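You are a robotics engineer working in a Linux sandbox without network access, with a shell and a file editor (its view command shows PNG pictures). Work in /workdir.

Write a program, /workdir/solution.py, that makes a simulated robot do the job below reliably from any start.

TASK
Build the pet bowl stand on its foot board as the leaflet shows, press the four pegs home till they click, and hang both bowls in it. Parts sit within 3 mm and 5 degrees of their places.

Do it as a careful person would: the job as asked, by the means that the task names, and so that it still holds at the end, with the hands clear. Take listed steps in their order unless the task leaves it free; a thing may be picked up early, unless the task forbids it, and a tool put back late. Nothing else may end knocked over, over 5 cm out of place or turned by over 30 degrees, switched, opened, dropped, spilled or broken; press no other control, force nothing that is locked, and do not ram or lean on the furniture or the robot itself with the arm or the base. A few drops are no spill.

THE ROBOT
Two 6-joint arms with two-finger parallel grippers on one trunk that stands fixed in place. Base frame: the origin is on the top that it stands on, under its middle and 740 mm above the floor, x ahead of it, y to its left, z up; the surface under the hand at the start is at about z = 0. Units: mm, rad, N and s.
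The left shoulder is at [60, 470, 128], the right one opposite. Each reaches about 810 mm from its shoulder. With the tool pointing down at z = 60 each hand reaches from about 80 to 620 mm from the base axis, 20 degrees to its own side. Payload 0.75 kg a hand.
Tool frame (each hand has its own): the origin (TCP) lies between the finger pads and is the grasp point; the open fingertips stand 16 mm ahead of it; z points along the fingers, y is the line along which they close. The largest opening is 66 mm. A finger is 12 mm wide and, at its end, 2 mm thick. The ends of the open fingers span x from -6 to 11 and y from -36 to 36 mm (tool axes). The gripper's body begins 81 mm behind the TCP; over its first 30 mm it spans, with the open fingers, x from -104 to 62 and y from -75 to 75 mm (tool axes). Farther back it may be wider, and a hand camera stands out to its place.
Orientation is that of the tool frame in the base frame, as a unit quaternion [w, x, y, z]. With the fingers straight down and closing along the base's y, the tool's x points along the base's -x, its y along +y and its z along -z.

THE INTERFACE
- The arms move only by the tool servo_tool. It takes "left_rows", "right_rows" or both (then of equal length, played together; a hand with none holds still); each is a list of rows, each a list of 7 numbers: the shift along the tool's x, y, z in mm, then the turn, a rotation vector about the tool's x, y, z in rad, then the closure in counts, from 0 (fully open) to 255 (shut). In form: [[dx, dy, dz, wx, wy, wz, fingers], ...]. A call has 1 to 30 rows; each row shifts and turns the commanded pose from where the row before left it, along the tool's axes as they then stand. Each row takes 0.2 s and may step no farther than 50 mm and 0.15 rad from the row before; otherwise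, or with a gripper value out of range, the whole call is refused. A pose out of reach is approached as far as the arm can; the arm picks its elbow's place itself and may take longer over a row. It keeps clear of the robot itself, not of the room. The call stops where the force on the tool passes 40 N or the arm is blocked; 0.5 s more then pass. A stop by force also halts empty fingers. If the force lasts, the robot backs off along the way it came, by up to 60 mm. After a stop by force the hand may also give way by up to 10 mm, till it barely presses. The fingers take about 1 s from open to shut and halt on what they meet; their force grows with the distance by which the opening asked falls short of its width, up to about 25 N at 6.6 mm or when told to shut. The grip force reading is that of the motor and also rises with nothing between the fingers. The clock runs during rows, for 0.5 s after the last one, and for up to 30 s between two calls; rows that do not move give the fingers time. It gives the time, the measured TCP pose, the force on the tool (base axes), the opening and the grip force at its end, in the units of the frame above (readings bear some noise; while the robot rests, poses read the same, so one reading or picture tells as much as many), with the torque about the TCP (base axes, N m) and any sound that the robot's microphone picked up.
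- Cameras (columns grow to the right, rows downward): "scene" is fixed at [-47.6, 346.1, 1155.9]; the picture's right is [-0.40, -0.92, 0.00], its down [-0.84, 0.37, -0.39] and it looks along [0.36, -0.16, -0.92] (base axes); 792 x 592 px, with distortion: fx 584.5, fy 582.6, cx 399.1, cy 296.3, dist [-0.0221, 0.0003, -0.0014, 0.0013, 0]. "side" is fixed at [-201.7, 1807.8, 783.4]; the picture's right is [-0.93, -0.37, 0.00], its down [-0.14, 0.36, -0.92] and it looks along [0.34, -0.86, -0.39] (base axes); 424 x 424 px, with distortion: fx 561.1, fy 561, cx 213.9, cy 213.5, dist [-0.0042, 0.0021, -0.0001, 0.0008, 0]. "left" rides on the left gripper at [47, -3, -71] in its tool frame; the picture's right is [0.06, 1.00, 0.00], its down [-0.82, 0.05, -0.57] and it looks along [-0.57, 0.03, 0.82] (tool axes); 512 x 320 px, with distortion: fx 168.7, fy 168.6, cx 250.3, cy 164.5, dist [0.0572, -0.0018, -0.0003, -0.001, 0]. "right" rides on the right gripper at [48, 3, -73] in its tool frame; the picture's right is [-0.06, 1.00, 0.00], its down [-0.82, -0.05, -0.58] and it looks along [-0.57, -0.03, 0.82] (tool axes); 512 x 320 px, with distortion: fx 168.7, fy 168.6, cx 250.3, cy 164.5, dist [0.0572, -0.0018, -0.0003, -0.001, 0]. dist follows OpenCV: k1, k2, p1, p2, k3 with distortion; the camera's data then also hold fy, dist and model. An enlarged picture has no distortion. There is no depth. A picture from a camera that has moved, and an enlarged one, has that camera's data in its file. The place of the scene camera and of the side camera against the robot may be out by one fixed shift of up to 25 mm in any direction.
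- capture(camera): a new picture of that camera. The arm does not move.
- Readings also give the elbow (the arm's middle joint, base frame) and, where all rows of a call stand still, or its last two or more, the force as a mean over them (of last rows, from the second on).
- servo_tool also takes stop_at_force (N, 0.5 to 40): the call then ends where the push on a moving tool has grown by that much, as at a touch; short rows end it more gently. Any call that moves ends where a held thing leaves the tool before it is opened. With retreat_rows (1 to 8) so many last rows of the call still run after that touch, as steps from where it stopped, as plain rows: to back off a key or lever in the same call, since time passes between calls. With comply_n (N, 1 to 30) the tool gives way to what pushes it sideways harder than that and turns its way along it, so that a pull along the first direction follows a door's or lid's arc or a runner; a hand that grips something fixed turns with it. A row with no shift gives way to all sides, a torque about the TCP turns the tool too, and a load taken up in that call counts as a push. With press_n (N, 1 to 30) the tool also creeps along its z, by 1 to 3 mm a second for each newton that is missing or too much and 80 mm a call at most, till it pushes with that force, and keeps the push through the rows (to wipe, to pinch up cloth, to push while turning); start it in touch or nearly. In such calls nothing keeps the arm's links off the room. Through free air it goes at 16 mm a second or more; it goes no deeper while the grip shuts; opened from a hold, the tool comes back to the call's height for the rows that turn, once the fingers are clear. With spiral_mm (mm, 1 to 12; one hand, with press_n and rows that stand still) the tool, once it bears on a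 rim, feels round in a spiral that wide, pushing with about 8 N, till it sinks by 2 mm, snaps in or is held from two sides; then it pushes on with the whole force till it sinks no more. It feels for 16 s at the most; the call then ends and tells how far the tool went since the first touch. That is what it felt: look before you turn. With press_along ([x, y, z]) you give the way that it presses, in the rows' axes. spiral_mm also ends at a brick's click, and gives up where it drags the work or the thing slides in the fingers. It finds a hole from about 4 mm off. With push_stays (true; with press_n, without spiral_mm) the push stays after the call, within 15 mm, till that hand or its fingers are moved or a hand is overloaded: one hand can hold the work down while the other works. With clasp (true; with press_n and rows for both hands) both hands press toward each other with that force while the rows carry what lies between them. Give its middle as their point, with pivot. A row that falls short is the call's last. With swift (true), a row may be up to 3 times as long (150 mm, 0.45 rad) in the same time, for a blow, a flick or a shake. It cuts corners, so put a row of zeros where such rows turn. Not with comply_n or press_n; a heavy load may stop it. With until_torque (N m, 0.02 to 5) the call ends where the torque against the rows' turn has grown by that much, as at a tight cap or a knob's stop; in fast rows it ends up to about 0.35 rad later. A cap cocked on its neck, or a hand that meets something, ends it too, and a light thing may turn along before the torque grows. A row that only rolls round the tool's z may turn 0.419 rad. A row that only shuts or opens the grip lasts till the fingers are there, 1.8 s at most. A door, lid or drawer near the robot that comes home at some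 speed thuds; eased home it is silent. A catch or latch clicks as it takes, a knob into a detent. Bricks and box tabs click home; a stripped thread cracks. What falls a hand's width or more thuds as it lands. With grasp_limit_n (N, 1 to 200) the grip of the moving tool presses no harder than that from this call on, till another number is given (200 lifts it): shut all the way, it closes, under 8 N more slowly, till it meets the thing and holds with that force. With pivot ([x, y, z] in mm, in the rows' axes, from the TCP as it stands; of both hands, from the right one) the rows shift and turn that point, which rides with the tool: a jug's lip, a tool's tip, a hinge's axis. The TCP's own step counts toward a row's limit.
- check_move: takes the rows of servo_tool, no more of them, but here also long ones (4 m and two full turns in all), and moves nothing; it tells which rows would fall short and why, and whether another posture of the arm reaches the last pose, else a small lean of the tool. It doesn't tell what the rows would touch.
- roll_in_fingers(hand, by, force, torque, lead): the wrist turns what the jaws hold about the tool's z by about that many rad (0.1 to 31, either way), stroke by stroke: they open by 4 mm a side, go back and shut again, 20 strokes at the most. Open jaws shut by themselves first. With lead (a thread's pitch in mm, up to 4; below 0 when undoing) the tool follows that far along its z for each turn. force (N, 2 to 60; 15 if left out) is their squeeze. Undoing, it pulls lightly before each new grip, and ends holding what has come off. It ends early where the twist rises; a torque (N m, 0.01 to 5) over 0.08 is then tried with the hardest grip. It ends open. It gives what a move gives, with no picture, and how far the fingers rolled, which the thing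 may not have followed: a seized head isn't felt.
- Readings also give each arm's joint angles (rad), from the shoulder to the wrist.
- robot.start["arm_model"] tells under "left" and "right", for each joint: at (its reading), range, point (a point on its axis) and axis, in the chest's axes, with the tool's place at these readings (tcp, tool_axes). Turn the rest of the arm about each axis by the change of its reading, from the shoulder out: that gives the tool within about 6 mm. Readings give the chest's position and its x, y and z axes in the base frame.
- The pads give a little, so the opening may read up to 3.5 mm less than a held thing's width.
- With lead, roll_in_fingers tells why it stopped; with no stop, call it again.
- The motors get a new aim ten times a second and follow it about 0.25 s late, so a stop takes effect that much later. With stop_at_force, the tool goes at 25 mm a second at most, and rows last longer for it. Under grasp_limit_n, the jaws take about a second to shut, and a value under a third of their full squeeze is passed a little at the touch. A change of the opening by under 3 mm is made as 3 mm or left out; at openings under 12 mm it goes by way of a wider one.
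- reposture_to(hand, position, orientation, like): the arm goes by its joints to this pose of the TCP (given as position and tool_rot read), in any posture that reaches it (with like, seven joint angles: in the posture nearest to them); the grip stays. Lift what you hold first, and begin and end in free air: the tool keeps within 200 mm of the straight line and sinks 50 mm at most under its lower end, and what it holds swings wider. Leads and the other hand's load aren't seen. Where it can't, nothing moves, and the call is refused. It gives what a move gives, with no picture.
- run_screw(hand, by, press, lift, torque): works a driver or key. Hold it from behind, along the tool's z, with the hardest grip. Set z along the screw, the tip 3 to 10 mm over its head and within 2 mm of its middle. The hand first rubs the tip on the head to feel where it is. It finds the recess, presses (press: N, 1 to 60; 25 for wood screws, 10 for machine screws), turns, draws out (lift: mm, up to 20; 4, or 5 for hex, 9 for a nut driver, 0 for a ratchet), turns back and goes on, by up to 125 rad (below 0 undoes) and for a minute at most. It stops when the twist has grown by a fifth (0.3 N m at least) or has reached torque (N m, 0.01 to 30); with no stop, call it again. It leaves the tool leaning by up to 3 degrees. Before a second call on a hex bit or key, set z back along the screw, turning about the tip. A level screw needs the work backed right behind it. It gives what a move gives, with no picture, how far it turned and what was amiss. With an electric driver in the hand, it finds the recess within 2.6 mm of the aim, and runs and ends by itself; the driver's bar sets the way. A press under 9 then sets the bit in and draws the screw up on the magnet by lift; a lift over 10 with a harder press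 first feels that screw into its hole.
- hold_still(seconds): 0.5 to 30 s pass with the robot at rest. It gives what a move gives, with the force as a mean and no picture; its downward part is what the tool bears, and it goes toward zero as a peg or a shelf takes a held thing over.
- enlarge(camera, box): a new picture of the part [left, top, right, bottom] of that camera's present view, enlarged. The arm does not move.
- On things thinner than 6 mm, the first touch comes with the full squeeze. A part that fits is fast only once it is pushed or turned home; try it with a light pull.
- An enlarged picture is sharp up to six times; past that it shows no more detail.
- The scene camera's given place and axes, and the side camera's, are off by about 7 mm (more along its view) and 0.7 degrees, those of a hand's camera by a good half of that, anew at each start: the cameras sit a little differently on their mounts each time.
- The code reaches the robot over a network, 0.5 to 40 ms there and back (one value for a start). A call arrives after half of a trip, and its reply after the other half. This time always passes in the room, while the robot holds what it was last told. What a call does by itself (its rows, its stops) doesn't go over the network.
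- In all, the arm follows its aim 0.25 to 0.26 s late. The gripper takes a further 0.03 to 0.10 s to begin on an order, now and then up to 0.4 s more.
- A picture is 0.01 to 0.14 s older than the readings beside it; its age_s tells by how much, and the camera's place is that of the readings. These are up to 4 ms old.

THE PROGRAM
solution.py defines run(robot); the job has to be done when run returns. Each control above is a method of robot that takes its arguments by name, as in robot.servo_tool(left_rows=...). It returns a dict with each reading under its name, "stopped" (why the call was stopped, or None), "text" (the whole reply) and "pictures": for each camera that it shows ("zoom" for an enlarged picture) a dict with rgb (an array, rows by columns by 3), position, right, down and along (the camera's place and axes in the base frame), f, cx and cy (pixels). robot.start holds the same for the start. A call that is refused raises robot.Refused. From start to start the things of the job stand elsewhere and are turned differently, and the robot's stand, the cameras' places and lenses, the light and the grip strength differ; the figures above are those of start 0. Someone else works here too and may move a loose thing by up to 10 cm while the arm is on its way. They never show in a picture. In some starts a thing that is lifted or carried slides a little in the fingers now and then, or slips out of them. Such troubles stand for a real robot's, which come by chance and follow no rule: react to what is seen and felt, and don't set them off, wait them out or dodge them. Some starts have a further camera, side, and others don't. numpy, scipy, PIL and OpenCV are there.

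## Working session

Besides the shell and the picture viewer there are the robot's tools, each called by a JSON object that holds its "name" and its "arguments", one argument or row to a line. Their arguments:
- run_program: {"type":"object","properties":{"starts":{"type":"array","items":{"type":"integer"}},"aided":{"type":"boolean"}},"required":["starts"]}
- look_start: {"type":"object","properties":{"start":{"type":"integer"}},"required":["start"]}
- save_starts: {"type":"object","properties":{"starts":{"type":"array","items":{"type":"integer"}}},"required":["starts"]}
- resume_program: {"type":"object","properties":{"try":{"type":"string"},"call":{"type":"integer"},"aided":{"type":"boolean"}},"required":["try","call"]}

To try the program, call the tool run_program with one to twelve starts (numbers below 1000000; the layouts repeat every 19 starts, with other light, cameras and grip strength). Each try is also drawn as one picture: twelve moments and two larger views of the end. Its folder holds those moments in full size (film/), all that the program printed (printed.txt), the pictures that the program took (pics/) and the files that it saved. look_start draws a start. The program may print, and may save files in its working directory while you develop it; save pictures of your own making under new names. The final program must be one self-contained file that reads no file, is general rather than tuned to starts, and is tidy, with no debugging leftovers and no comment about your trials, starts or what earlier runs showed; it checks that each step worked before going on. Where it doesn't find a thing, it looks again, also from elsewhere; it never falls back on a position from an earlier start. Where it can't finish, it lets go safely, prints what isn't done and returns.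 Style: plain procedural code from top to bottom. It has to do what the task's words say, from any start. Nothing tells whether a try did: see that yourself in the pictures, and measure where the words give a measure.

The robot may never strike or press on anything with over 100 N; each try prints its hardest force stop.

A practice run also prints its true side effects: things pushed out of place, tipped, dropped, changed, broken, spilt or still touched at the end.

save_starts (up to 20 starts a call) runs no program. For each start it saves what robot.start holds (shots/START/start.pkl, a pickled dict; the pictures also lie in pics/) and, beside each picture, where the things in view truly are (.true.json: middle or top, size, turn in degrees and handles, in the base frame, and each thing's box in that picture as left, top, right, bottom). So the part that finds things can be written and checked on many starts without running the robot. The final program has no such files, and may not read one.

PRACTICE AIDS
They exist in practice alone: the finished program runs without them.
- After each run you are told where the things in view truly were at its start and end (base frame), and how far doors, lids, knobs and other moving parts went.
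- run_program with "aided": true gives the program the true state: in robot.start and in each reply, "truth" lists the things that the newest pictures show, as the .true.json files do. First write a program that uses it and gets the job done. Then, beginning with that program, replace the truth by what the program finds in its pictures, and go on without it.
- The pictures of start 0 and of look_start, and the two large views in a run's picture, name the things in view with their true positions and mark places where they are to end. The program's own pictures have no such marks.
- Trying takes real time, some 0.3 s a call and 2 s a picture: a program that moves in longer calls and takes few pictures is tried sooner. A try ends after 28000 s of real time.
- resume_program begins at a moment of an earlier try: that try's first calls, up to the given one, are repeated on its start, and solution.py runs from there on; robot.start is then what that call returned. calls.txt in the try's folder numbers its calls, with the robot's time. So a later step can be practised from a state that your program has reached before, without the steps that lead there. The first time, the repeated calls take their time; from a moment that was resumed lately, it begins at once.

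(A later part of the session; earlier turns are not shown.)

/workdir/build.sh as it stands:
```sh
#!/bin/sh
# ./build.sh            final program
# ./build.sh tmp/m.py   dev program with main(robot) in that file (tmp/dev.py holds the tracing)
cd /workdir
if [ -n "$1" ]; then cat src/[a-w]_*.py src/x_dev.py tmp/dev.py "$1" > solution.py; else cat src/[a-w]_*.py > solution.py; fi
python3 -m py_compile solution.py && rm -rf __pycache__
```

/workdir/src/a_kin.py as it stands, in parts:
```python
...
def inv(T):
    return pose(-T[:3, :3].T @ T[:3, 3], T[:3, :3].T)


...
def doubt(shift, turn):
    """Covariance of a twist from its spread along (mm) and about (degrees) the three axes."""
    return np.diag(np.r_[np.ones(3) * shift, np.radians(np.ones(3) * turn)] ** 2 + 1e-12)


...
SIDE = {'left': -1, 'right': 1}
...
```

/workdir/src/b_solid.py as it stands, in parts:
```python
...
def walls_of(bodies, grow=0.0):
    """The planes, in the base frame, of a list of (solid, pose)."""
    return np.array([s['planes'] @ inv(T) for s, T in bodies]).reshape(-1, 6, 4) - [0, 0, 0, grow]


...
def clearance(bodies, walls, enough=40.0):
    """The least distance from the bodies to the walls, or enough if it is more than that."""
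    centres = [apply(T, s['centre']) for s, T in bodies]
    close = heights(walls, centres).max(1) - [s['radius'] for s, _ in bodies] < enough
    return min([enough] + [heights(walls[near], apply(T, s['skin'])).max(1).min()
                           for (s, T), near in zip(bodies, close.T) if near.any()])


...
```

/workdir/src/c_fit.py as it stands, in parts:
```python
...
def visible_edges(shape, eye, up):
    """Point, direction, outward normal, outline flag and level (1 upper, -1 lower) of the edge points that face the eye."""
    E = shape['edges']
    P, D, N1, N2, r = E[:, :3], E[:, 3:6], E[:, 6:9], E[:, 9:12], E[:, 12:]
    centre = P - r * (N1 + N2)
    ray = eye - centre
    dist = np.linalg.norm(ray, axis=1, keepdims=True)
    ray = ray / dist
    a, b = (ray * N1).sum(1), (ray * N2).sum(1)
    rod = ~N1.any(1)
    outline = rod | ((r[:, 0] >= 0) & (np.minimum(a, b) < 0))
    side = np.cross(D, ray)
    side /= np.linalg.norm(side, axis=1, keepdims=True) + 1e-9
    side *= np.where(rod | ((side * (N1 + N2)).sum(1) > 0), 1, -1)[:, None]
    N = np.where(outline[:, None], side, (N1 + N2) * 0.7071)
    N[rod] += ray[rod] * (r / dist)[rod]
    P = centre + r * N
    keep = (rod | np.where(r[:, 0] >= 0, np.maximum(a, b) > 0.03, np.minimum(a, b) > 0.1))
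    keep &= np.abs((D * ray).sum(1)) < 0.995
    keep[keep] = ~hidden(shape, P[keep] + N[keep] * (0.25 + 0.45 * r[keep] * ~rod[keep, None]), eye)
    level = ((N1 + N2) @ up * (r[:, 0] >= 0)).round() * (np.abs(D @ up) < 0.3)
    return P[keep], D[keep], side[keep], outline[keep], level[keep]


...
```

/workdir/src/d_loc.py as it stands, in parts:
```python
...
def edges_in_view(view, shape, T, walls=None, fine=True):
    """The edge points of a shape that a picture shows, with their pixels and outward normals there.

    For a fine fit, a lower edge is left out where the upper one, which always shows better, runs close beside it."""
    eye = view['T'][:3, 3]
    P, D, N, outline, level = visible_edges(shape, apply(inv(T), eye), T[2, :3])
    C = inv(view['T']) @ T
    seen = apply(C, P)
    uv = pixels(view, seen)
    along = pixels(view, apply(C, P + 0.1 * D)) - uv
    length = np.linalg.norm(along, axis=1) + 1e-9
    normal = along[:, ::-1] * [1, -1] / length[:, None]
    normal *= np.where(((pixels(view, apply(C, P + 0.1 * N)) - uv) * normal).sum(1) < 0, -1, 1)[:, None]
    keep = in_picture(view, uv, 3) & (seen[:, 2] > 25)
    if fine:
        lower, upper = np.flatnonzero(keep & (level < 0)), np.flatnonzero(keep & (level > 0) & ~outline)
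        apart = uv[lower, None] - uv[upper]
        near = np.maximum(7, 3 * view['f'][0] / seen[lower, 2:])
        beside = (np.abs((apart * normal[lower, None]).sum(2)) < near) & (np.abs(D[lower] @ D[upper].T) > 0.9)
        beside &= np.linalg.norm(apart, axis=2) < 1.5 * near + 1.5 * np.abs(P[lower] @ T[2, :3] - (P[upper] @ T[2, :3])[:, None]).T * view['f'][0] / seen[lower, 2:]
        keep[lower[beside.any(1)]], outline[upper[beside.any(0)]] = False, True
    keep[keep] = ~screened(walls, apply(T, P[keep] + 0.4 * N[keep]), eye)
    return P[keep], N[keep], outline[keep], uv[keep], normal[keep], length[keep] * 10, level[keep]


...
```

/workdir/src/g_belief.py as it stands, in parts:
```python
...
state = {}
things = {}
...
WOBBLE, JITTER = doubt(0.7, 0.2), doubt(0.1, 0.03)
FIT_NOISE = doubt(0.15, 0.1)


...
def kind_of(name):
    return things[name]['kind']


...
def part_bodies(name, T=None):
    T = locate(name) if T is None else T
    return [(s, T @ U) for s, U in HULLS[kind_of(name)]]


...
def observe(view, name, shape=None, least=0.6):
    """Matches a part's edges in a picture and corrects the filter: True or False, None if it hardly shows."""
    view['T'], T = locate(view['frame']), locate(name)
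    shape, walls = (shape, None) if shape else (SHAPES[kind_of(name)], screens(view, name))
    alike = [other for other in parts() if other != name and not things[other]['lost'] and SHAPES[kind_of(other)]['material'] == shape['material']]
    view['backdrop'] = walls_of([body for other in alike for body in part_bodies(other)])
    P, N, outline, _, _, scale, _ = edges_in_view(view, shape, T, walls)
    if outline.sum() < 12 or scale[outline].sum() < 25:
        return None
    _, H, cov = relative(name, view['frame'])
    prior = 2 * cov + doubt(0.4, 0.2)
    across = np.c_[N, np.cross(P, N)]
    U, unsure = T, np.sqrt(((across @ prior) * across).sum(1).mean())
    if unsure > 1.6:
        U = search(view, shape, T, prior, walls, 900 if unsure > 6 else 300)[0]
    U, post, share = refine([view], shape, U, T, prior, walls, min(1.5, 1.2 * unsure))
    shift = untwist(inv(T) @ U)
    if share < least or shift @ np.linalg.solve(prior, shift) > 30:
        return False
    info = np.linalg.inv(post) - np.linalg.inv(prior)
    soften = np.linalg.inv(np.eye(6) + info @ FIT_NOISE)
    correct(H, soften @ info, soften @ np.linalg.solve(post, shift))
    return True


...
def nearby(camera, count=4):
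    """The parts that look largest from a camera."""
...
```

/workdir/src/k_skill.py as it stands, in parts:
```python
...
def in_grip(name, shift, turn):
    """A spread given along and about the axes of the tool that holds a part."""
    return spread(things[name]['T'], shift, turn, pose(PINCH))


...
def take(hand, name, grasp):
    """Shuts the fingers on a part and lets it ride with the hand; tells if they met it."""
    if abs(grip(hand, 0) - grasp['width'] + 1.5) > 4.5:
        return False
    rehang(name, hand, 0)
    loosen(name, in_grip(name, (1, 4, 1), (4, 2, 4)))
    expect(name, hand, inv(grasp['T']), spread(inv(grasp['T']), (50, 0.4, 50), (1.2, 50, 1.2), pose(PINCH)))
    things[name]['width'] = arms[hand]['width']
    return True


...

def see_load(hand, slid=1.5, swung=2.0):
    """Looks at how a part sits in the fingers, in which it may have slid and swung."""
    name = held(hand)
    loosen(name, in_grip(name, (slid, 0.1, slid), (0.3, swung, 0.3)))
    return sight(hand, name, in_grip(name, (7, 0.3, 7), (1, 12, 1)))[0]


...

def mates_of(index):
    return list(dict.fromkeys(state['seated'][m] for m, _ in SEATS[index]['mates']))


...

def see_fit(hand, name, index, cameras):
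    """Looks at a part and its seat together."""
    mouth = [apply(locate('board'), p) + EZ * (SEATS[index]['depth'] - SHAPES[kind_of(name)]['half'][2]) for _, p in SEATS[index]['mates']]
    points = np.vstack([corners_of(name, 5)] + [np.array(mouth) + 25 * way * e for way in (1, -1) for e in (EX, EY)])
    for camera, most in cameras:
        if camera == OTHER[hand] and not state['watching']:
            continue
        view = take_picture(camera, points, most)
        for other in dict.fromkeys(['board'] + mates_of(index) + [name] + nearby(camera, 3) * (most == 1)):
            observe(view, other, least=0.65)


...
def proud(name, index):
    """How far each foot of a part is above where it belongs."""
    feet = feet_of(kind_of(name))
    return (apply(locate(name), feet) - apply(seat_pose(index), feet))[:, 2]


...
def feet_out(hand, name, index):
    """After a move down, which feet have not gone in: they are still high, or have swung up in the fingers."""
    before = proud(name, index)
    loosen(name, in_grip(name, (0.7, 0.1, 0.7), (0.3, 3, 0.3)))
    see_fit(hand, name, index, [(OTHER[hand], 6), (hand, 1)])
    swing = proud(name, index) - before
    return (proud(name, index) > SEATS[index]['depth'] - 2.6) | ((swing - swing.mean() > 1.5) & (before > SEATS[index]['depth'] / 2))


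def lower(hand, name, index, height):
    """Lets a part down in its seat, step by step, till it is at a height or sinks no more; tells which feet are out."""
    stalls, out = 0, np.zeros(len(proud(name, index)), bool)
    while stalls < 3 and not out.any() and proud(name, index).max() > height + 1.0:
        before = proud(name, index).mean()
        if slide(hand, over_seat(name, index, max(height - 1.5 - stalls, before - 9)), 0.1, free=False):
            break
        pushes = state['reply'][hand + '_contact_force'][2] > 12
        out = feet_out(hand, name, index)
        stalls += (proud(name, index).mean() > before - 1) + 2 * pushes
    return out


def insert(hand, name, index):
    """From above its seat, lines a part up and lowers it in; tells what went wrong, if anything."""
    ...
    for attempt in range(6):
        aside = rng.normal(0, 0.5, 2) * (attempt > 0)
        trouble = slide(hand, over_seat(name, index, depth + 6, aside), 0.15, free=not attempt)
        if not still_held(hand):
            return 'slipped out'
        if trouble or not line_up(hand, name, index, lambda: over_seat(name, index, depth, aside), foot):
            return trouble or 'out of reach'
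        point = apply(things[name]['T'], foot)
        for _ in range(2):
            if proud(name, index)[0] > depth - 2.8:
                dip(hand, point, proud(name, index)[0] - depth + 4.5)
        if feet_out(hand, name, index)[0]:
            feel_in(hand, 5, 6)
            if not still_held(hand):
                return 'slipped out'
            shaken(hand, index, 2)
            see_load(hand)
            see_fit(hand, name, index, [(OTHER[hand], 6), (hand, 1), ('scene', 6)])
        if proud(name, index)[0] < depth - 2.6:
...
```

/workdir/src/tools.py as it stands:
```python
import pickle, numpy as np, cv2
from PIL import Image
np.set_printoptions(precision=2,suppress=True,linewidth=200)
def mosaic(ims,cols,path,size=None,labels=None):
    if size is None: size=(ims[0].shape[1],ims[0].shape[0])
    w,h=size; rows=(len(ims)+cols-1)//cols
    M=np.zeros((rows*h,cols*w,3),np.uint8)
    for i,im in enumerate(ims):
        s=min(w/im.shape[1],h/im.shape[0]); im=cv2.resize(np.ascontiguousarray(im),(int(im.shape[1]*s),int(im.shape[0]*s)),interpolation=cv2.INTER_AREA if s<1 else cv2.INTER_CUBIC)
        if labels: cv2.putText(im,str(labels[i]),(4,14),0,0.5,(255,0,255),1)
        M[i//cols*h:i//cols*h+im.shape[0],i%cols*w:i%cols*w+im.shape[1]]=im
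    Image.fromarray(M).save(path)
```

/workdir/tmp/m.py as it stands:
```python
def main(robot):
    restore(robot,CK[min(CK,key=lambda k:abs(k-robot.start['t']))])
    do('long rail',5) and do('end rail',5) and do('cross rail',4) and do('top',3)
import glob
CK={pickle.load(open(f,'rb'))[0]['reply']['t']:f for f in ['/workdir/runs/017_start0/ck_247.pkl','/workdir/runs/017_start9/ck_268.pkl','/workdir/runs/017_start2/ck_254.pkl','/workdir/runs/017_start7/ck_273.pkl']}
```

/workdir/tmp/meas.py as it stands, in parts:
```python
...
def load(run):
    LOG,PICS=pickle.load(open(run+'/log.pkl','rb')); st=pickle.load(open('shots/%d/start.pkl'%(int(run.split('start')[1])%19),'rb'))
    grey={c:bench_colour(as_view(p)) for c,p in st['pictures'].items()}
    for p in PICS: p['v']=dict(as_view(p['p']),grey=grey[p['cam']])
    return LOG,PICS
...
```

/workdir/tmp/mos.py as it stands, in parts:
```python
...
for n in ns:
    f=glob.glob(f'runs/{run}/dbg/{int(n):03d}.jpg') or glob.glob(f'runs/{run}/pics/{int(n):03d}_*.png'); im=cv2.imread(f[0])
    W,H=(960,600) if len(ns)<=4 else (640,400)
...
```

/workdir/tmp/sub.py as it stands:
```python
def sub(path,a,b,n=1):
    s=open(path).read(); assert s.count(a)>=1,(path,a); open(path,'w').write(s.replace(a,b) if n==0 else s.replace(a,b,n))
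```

View /workdir/tmp/o.png

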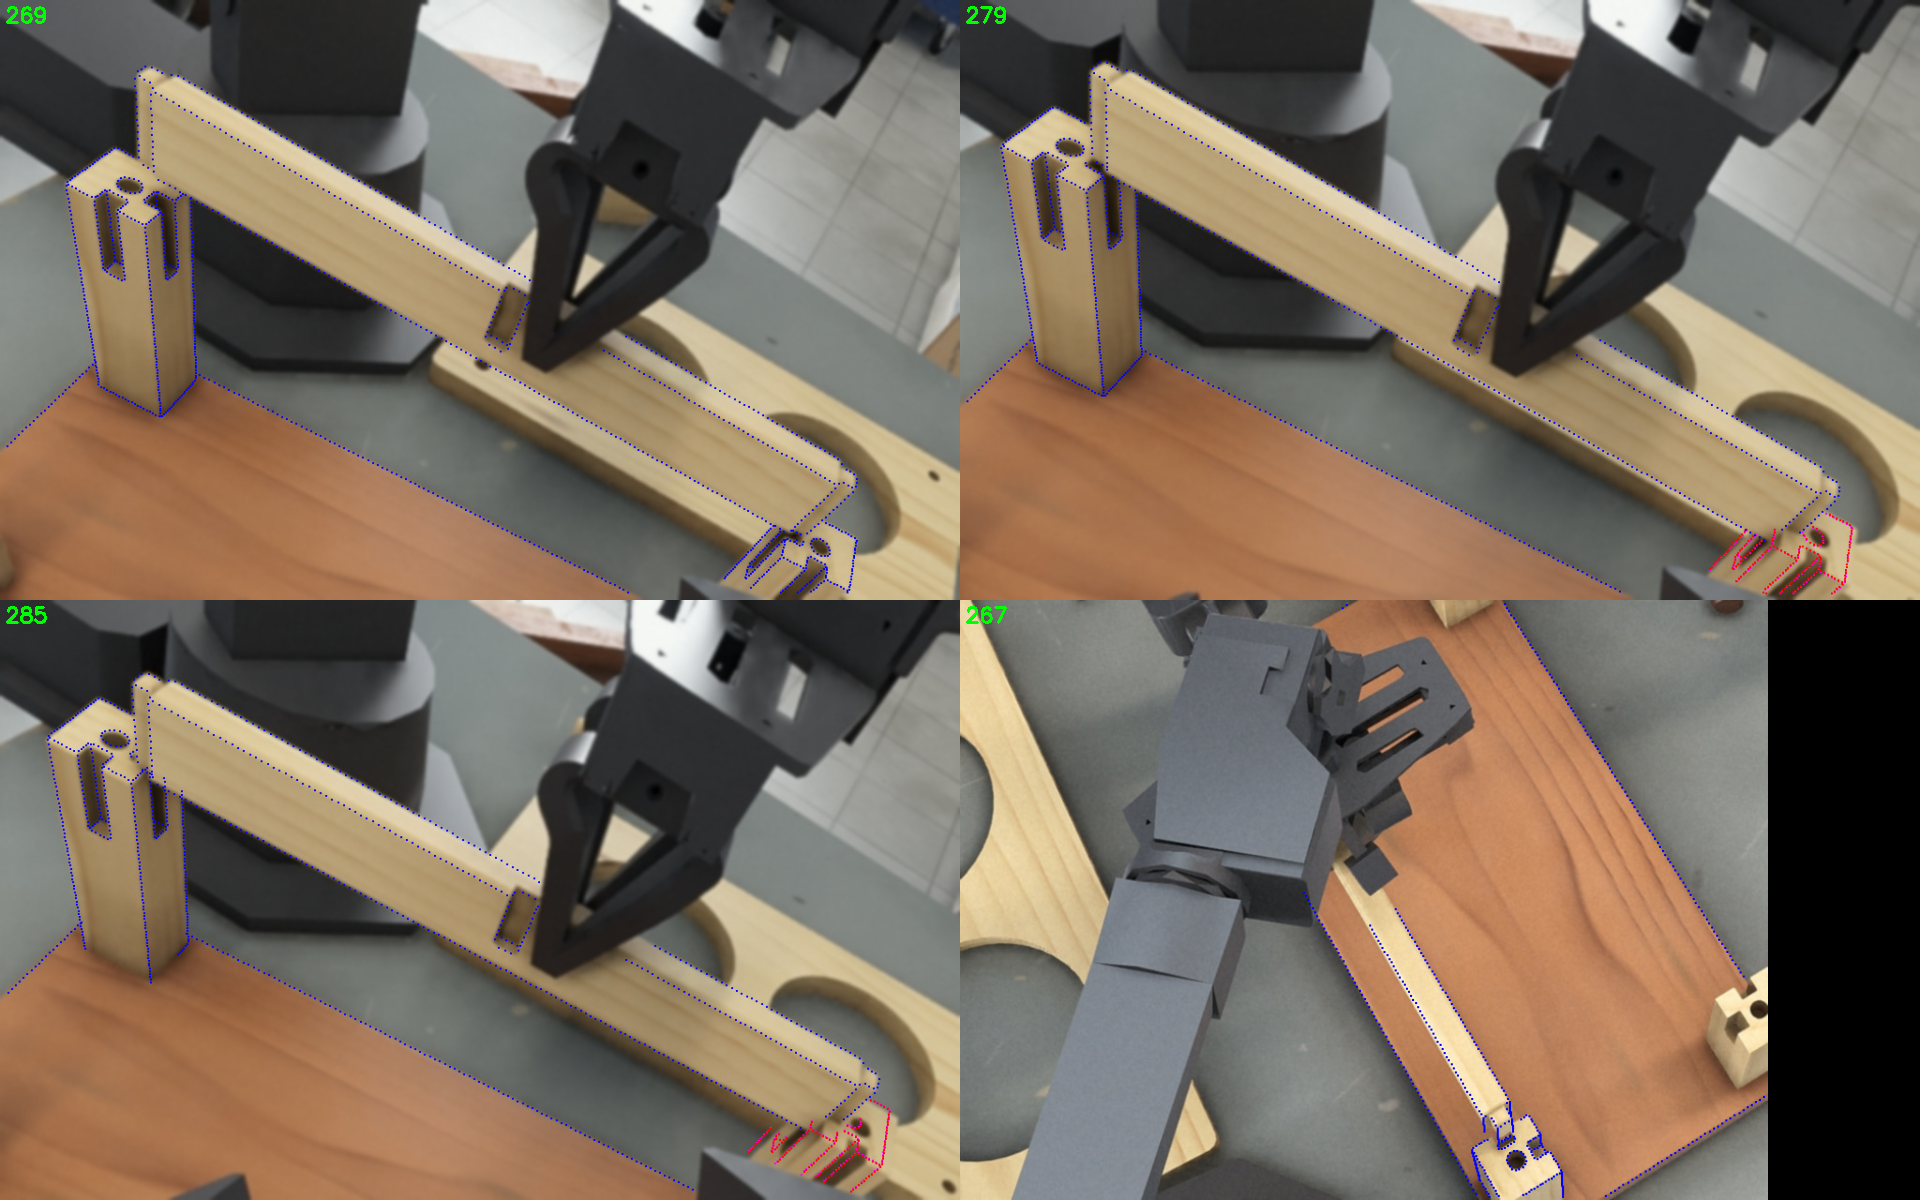

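```bash
cd /workdir && cat > tmp/crop.py <<'E'
import cv2,numpy as np,sys,glob
run=sys.argv[1]; x0,y0,x1,y1=map(int,sys.argv[2].split(',')); ims=[]
ns=sys.argv[3:]
for n in ns:
    f=glob.glob(f'runs/{run}/pics/{int(n):03d}_*.png'); im=cv2.imread(f[0])[y0:y1,x0:x1]
    k=min(1900/min(len(ns),4)/im.shape[1],500/im.shape[0]); im=cv2.resize(im,None,fx=k,fy=k,interpolation=cv2.INTER_CUBIC); cv2.putText(im,n,(5,22),0,.7,(0,255,0),2); ims.append(im)
c=min(len(ns),4)
while len(ims)%c: ims.append(ims[0]*0)
cv2.imwrite('tmp/o.png',np.vstack([np.hstack(ims[i:i+c]) for i in range(0,len(ims),c)]))
E
ls runs/021_start0/pics | sed -n 1,24p | tr '\n' ' '
```

```text
281_zoom.json 281_zoom.png 283_zoom.json 283_zoom.png 285_left.json 285_left.png 287_left.json 287_left.png 291_left.json 291_left.png 294_left.json 294_left.png 296_left.json 296_left.png 297_zoom.json 297_zoom.png 298_right.json 298_right.png 300_zoom.json 300_zoom.png 301_left.json 301_left.png 302_zoom.json 302_zoom.png 
```

```bash
cd /workdir && sed -i "s#f=glob.glob(f'runs/{run}/pics/{int(n):03d}_\*.png')#f=glob.glob(f'runs/{run}/dbg/{int(n):03d}.jpg')#" tmp/crop.py && python3 tmp/crop.py 021_start0 740,420,1024,640 269 272 279 285 288 332 338 341 && cp tmp/o.png tmp/o1.png && python3 tmp/crop.py 021_start0 40,50,300,270 269 279 285 338 && python3 -c "
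import cv2,numpy as np
a=cv2.imread('tmp/o1.png');b=cv2.imread('tmp/o.png');w=min(a.shape[1],b.shape[1]);cv2.imwrite('tmp/o.png',np.vstack([a[:,:w],b[:,:w]]))"
```

```text
(no output)
```

View /workdir/tmp/o.png

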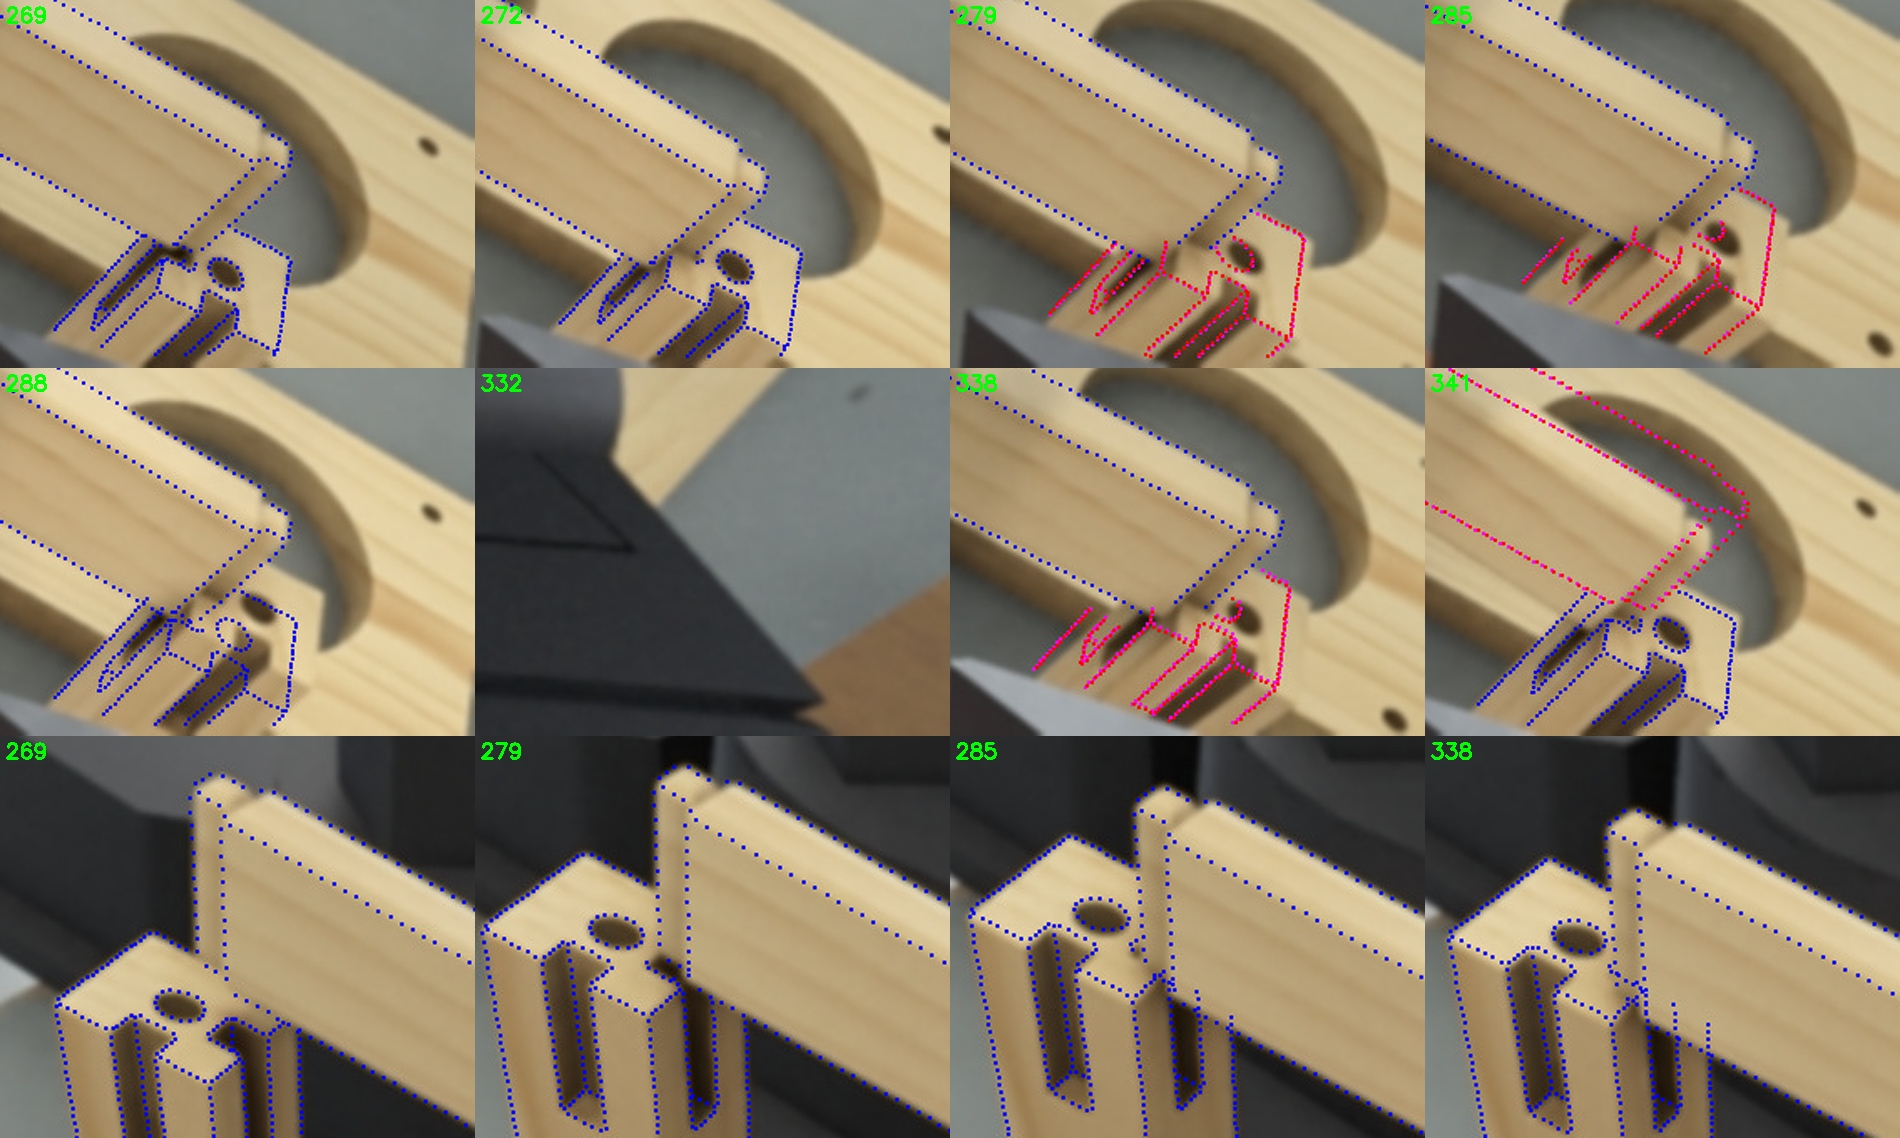

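```bash
cd /workdir && cat tmp/meas.py; python3 - <<'E'
import pickle,glob
c=pickle.load(open('runs/021_start0/calls.pkl','rb'))
p=[(247+i+1,k,kw) for i,(k,kw,r) in enumerate(c) if r.get('pictures')]
f=sorted(glob.glob('runs/021_start0/pics/*.png'))
print(len(p),len(f))
for a,b in list(zip(p,f))[:20]: print(a,b)
E
```

```text
import sys,time; sys.path.insert(0,'src')
import glob; exec(''.join(open(f).read() for f in sorted(glob.glob('src/[a-w]_*.py'))))
from tools import *
def draw(view,shape,T,k=1,im=None,walls=None):
    if im is None: im=cv2.resize(view['rgb'].astype(np.uint8),None,fx=k,fy=k,interpolation=cv2.INTER_CUBIC)
    P,N,O,uv,n,_=edges_in_view(view,shape,T,walls)
    for u,o in zip(uv,O):
        x,y=np.round((u+.5)*k-.5).astype(int); im[y:y+1,x:x+1]=(0,0,255) if o else (255,0,0)
    return im
def board(a=145,b=65,m=8.8,L=170,W=85):
    return dict(block_shape([(-L,L,-W,W,0,24)],[(x-m,x+m,y-m,y+m,6,25) for x in(-a,a) for y in(-b,b)],0.5),material='board')
def report(view,shape,T,O_only=True,R=1.2):
    P,N,O,uv,n,_=edges_in_view(view,shape,T)
    C=inv(view['T'])@T
    sc=((pixels(view,apply(C,P+0.1*N))-uv)*n).sum(1)*10
    off,st=find_edges(view,shape['material'],uv,n,O,int(R*np.median(sc))+1)
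    e=off[:,0]; w=st[:,0]
    E=shape['edges']; i=np.argmin(((P[:,None]-E[None,:,:3])**2).sum(2),1); D=E[i,3:6]; Q=E[i,:3]
    key=[(int(np.abs(d).argmax()),)+tuple(np.round(p*(np.abs(d)<.5),1))+(np.sign(p@np.abs(d)) if abs(p@np.abs(d))>40 and shape['material']=='board' and p[2]>1 and abs(p[0])<169 and abs(p[1])<84 else 0,) for p,d in zip(Q,D)]
    for k in sorted(set(key)):
        m=np.array([q==k for q in key])&(w>0.1)
        if m.sum()>=3 and (O[m].mean()>.5 or not O_only): print('  %s'%'xyz'[k[0]],np.round(Q[m].mean(0),1),'N',np.round(N[m].mean(0),1),'O' if O[m].mean()>.5 else '-',m.sum(),'off %.2f sd %.2f'%(np.median(e[m]/sc[m]),np.std(e[m]/sc[m])))
def load(run):
    LOG,PICS=pickle.load(open(run+'/log.pkl','rb')); st=pickle.load(open('shots/%d/start.pkl'%(int(run.split('start')[1])%19),'rb'))
    grey={c:bench_colour(as_view(p)) for c,p in st['pictures'].items()}
    for p in PICS: p['v']=dict(as_view(p['p']),grey=grey[p['cam']])
    return LOG,PICS
import json
def pic(path):
    d=json.load(open(path[:-4]+'.json')); d['rgb']=np.array(Image.open(path).convert('RGB')); return d
92 93
(249, 'enlarge', {'camera': 'left', 'box': [128, 0, 512, 239]}) runs/021_start0/pics/281_zoom.png
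(251, 'capture', {'camera': 'left'}) runs/021_start0/pics/283_zoom.png
(253, 'capture', {'camera': 'left'}) runs/021_start0/pics/285_left.png
(257, 'capture', {'camera': 'left'}) runs/021_start0/pics/287_left.png
(259, 'capture', {'camera': 'left'}) runs/021_start0/pics/291_left.png
(261, 'capture', {'camera': 'left'}) runs/021_start0/pics/294_left.png
(262, 'enlarge', {'camera': 'scene', 'box': [234, 300, 444, 457]}) runs/021_start0/pics/296_left.png
(263, 'capture', {'camera': 'right'}) runs/021_start0/pics/297_zoom.png
(265, 'enlarge', {'camera': 'right', 'box': [144, 5, 355, 137]}) runs/021_start0/pics/298_right.png
(266, 'capture', {'camera': 'left'}) runs/021_start0/pics/300_zoom.png
(267, 'enlarge', {'camera': 'scene', 'box': [237, 304, 442, 457]}) runs/021_start0/pics/301_left.png
(269, 'enlarge', {'camera': 'right', 'box': [144, 6, 354, 137]}) runs/021_start0/pics/302_zoom.png
(270, 'capture', {'camera': 'left'}) runs/021_start0/pics/304_zoom.png
(272, 'enlarge', {'camera': 'right', 'box': [144, 10, 349, 138]}) runs/021_start0/pics/305_left.png
(273, 'capture', {'camera': 'left'}) runs/021_start0/pics/307_zoom.png
(275, 'enlarge', {'camera': 'right', 'box': [149, 16, 347, 139]}) runs/021_start0/pics/308_left.png
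(276, 'capture', {'camera': 'left'}) runs/021_start0/pics/310_zoom.png
(277, 'enlarge', {'camera': 'scene', 'box': [237, 305, 441, 457]}) runs/021_start0/pics/311_left.png
(279, 'enlarge', {'camera': 'right', 'box': [150, 17, 345, 139]}) runs/021_start0/pics/312_zoom.png
(280, 'capture', {'camera': 'left'}) runs/021_start0/pics/314_zoom.png
```

```bash
cd /workdir && python3 - <<'E'
import cv2,numpy as np
a=cv2.imread('runs/021_start0/pics/304_zoom.png'); print(a.shape)
k=a.shape[1]/512
c1=a[int(20*k):int(150*k),int(25*k):int(190*k)]; c2=a[int(190*k):int(320*k),int(330*k):int(495*k)]
cv2.imwrite('tmp/o.png',np.hstack([cv2.resize(c,(950,750),interpolation=cv2.INTER_CUBIC) for c in (c1,c2)]))
E
```

```text
(320, 512, 3)
```

View /workdir/tmp/o.png

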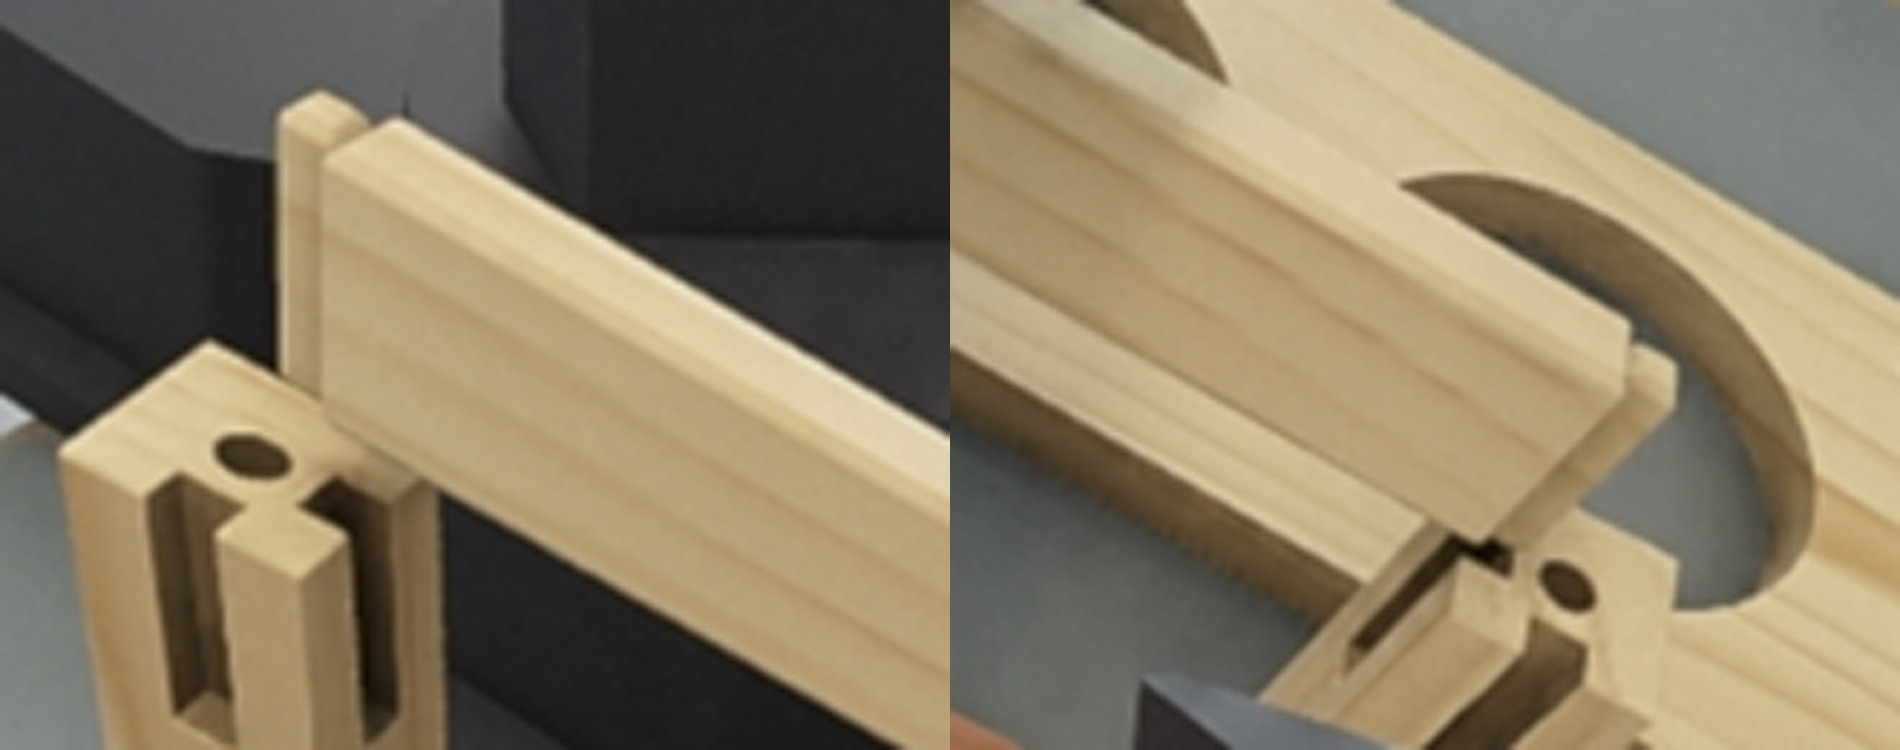

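```bash
cd /workdir && python3 - <<'E'
import sys; sys.path.insert(0,'tmp')
from sub import sub
p='src/c_fit.py'
sub(p,'''    """Point, direction, outward normal, outline flag and level (1 upper, -1 lower) of the edge points that face the eye."""''',
'''    """Point, direction, outward normal, outline flag, level (1 upper, -1 lower) and rounding of the edge points that face the eye."""''')
sub(p,"return P[keep], D[keep], side[keep], outline[keep], level[keep]","return P[keep], D[keep], side[keep], outline[keep], level[keep], r[keep, 0]")
p='src/d_loc.py'
sub(p,"P, D, N, outline, level = visible_edges(","P, D, N, outline, level, rounding = visible_edges(")
sub(p,'''    For a fine fit, a lower edge is left out where the upper one, which always shows better, runs close beside it."""''',
'''    A fine fit leaves out a lower edge where the upper one, which shows better, runs close beside it, and blunt inner edges."""''')
sub(p,'''        keep[lower[beside.any(1)]], outline[upper[beside.any(0)]] = False, True
''','''        keep[lower[beside.any(1)]], outline[upper[beside.any(0)]] = False, True
        keep &= outline | (rounding < 0.7)
''')
p='src/g_belief.py'
sub(p,"FIT_NOISE = doubt(0.15, 0.1)\n","")
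sub(p,"    soften = np.linalg.inv(np.eye(6) + info @ FIT_NOISE)\n","""    extent = np.square(shape['half'])
    soften = np.linalg.inv(np.eye(6) + info @ doubt(0.15, np.degrees(0.3 / np.sqrt(extent.sum() - extent))))
""")
p='src/k_skill.py'
sub(p,"(50, 0.4, 50), (1.2, 50, 1.2)","(50, 0.4, 50), (0.7, 50, 1.2)")
sub(p,"in_grip(name, (slid, 0.1, slid), (0.3, swung, 0.3))","in_grip(name, (1.5, 0.1, 1.5), (0.1, 2, 0.3))")
sub(p,"def see_load(hand, slid=1.5, swung=2.0):","def see_load(hand):")
sub(p,"(0.7, 0.1, 0.7), (0.3, 3, 0.3)","(0.7, 0.1, 0.7), (0.1, 3, 0.3)")
sub(p,'''        for _ in range(2):
            if proud(name, index)[end] > depth - 3.5:
''','''        for _ in range(2):
            if proud(name, index)[end] > depth - 3.5 and push_of(hand) < 10:
''')
sub(p,"        pushes = state['reply'][hand + '_contact_force'][2] > 12\n","        pushes = push_of(hand) > 12\n")
sub(p,'''def mates_of(index):''','''def push_of(hand):
    return state['reply'][hand + '_contact_force'][2]


def mates_of(index):''')
# mates that a foot is in move with it
sub(p,'''        for other in dict.fromkeys(['board'] + mates_of(index) + [name] + nearby(camera, 3) * (most == 1)):
            observe(view, other, least=0.65)''','''        for other in dict.fromkeys(['board'] + mates_of(index) + [name] + nearby(camera, 3) * (most == 1)):
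            if other in ('board', name) or not dragged(other, name):
                observe(view, other, least=0.65)''')
sub(p,'''def see_fit(hand, name, index, cameras):''','''def dragged(other, name):
    """Tells if a held rail reaches into another part, which then gives way to it."""
    return things[name]['parent'] in SIDE and 'rail' in kind_of(name) and clearance(part_bodies(name), walls_of(part_bodies(other))) < -1


def see_fit(hand, name, index, cameras):''')
E
./build.sh tmp/m.py
```

```text
(no output)
```

{"name": "resume_program", "arguments": {
  "try": "017_start0",
  "call": 247
}}

```text
start 0: the program ran to its end; ended at 695 s after 414 calls; force stops 0; side effects: none; picture: runs/022_start0/film.png
truly, at the start (base frame, mm): foot board middle [242.0, 259.0, 12.0], turned 8.0 degrees; stand leg middle [148.0, -167.0, 15.0], turned -148.0 degrees; stand leg middle [264.0, -237.0, 15.0], turned 175.0 degrees; stand leg middle [366.0, -225.0, 15.0], turned 175.0 degrees; stand leg middle [451.0, -144.0, 15.0], turned -173.0 degrees; long rail middle [468.0, 215.0, 14.0], turned -88.0 degrees; end rail middle [192.0, 694.0, 14.0], turned -135.0 degrees; long rail middle [505.0, 205.0, 14.0], turned -90.0 degrees; end rail middle [616.0, 666.0, 14.0], turned -11.0 degrees; narrow cross rail middle [574.0, -297.0, 10.0], turned -122.0 degrees; two-hole stand top middle [334.0, 531.0, 7.0], turned 4.0 degrees; steel pet bowl middle [285.0, -64.0, 20.0], turned 17.0 degrees; steel pet bowl middle [557.0, -112.0, 20.0], turned -99.0 degrees; dark peg middle [626.0, 483.0, 7.0], turned 62.0 degrees; dark peg middle [351.0, 69.0, 7.0], turned 24.0 degrees; dark peg middle [489.0, 5.0, 7.0], turned -50.0 degrees
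truly, at the end (base frame, mm): foot board middle [242.0, 259.0, 12.0], turned 8.0 degrees; stand leg middle [395.0, 212.0, 61.0], turned 98.0 degrees; stand leg middle [89.0, 307.0, 61.0], turned -82.0 degrees; stand leg middle [377.0, 345.0, 61.0], turned -173.0 degrees; stand leg middle [107.0, 174.0, 61.0], turned 7.0 degrees; long rail middle [251.0, 191.0, 100.0], turned 8.0 degrees; end rail middle [99.0, 236.0, 68.0], turned 98.0 degrees; long rail middle [233.0, 327.0, 100.0], turned -172.0 degrees; end rail middle [386.0, 276.0, 100.0], turned -82.0 degrees; narrow cross rail middle [243.0, 257.0, 102.0], turned -82.0 degrees; two-hole stand top middle [244.0, 257.0, 122.0], turned 7.0 degrees; steel pet bowl middle [285.0, -64.0, 20.0], turned 17.0 degrees; steel pet bowl middle [557.0, -112.0, 20.0], turned -99.0 degrees; dark peg middle [626.0, 483.0, 7.0], turned 62.0 degrees; dark peg middle [351.0, 69.0, 7.0], turned 24.0 degrees; dark peg middle [489.0, 5.0, 7.0], turned -50.0 degrees
cpu 32 wall 382
```

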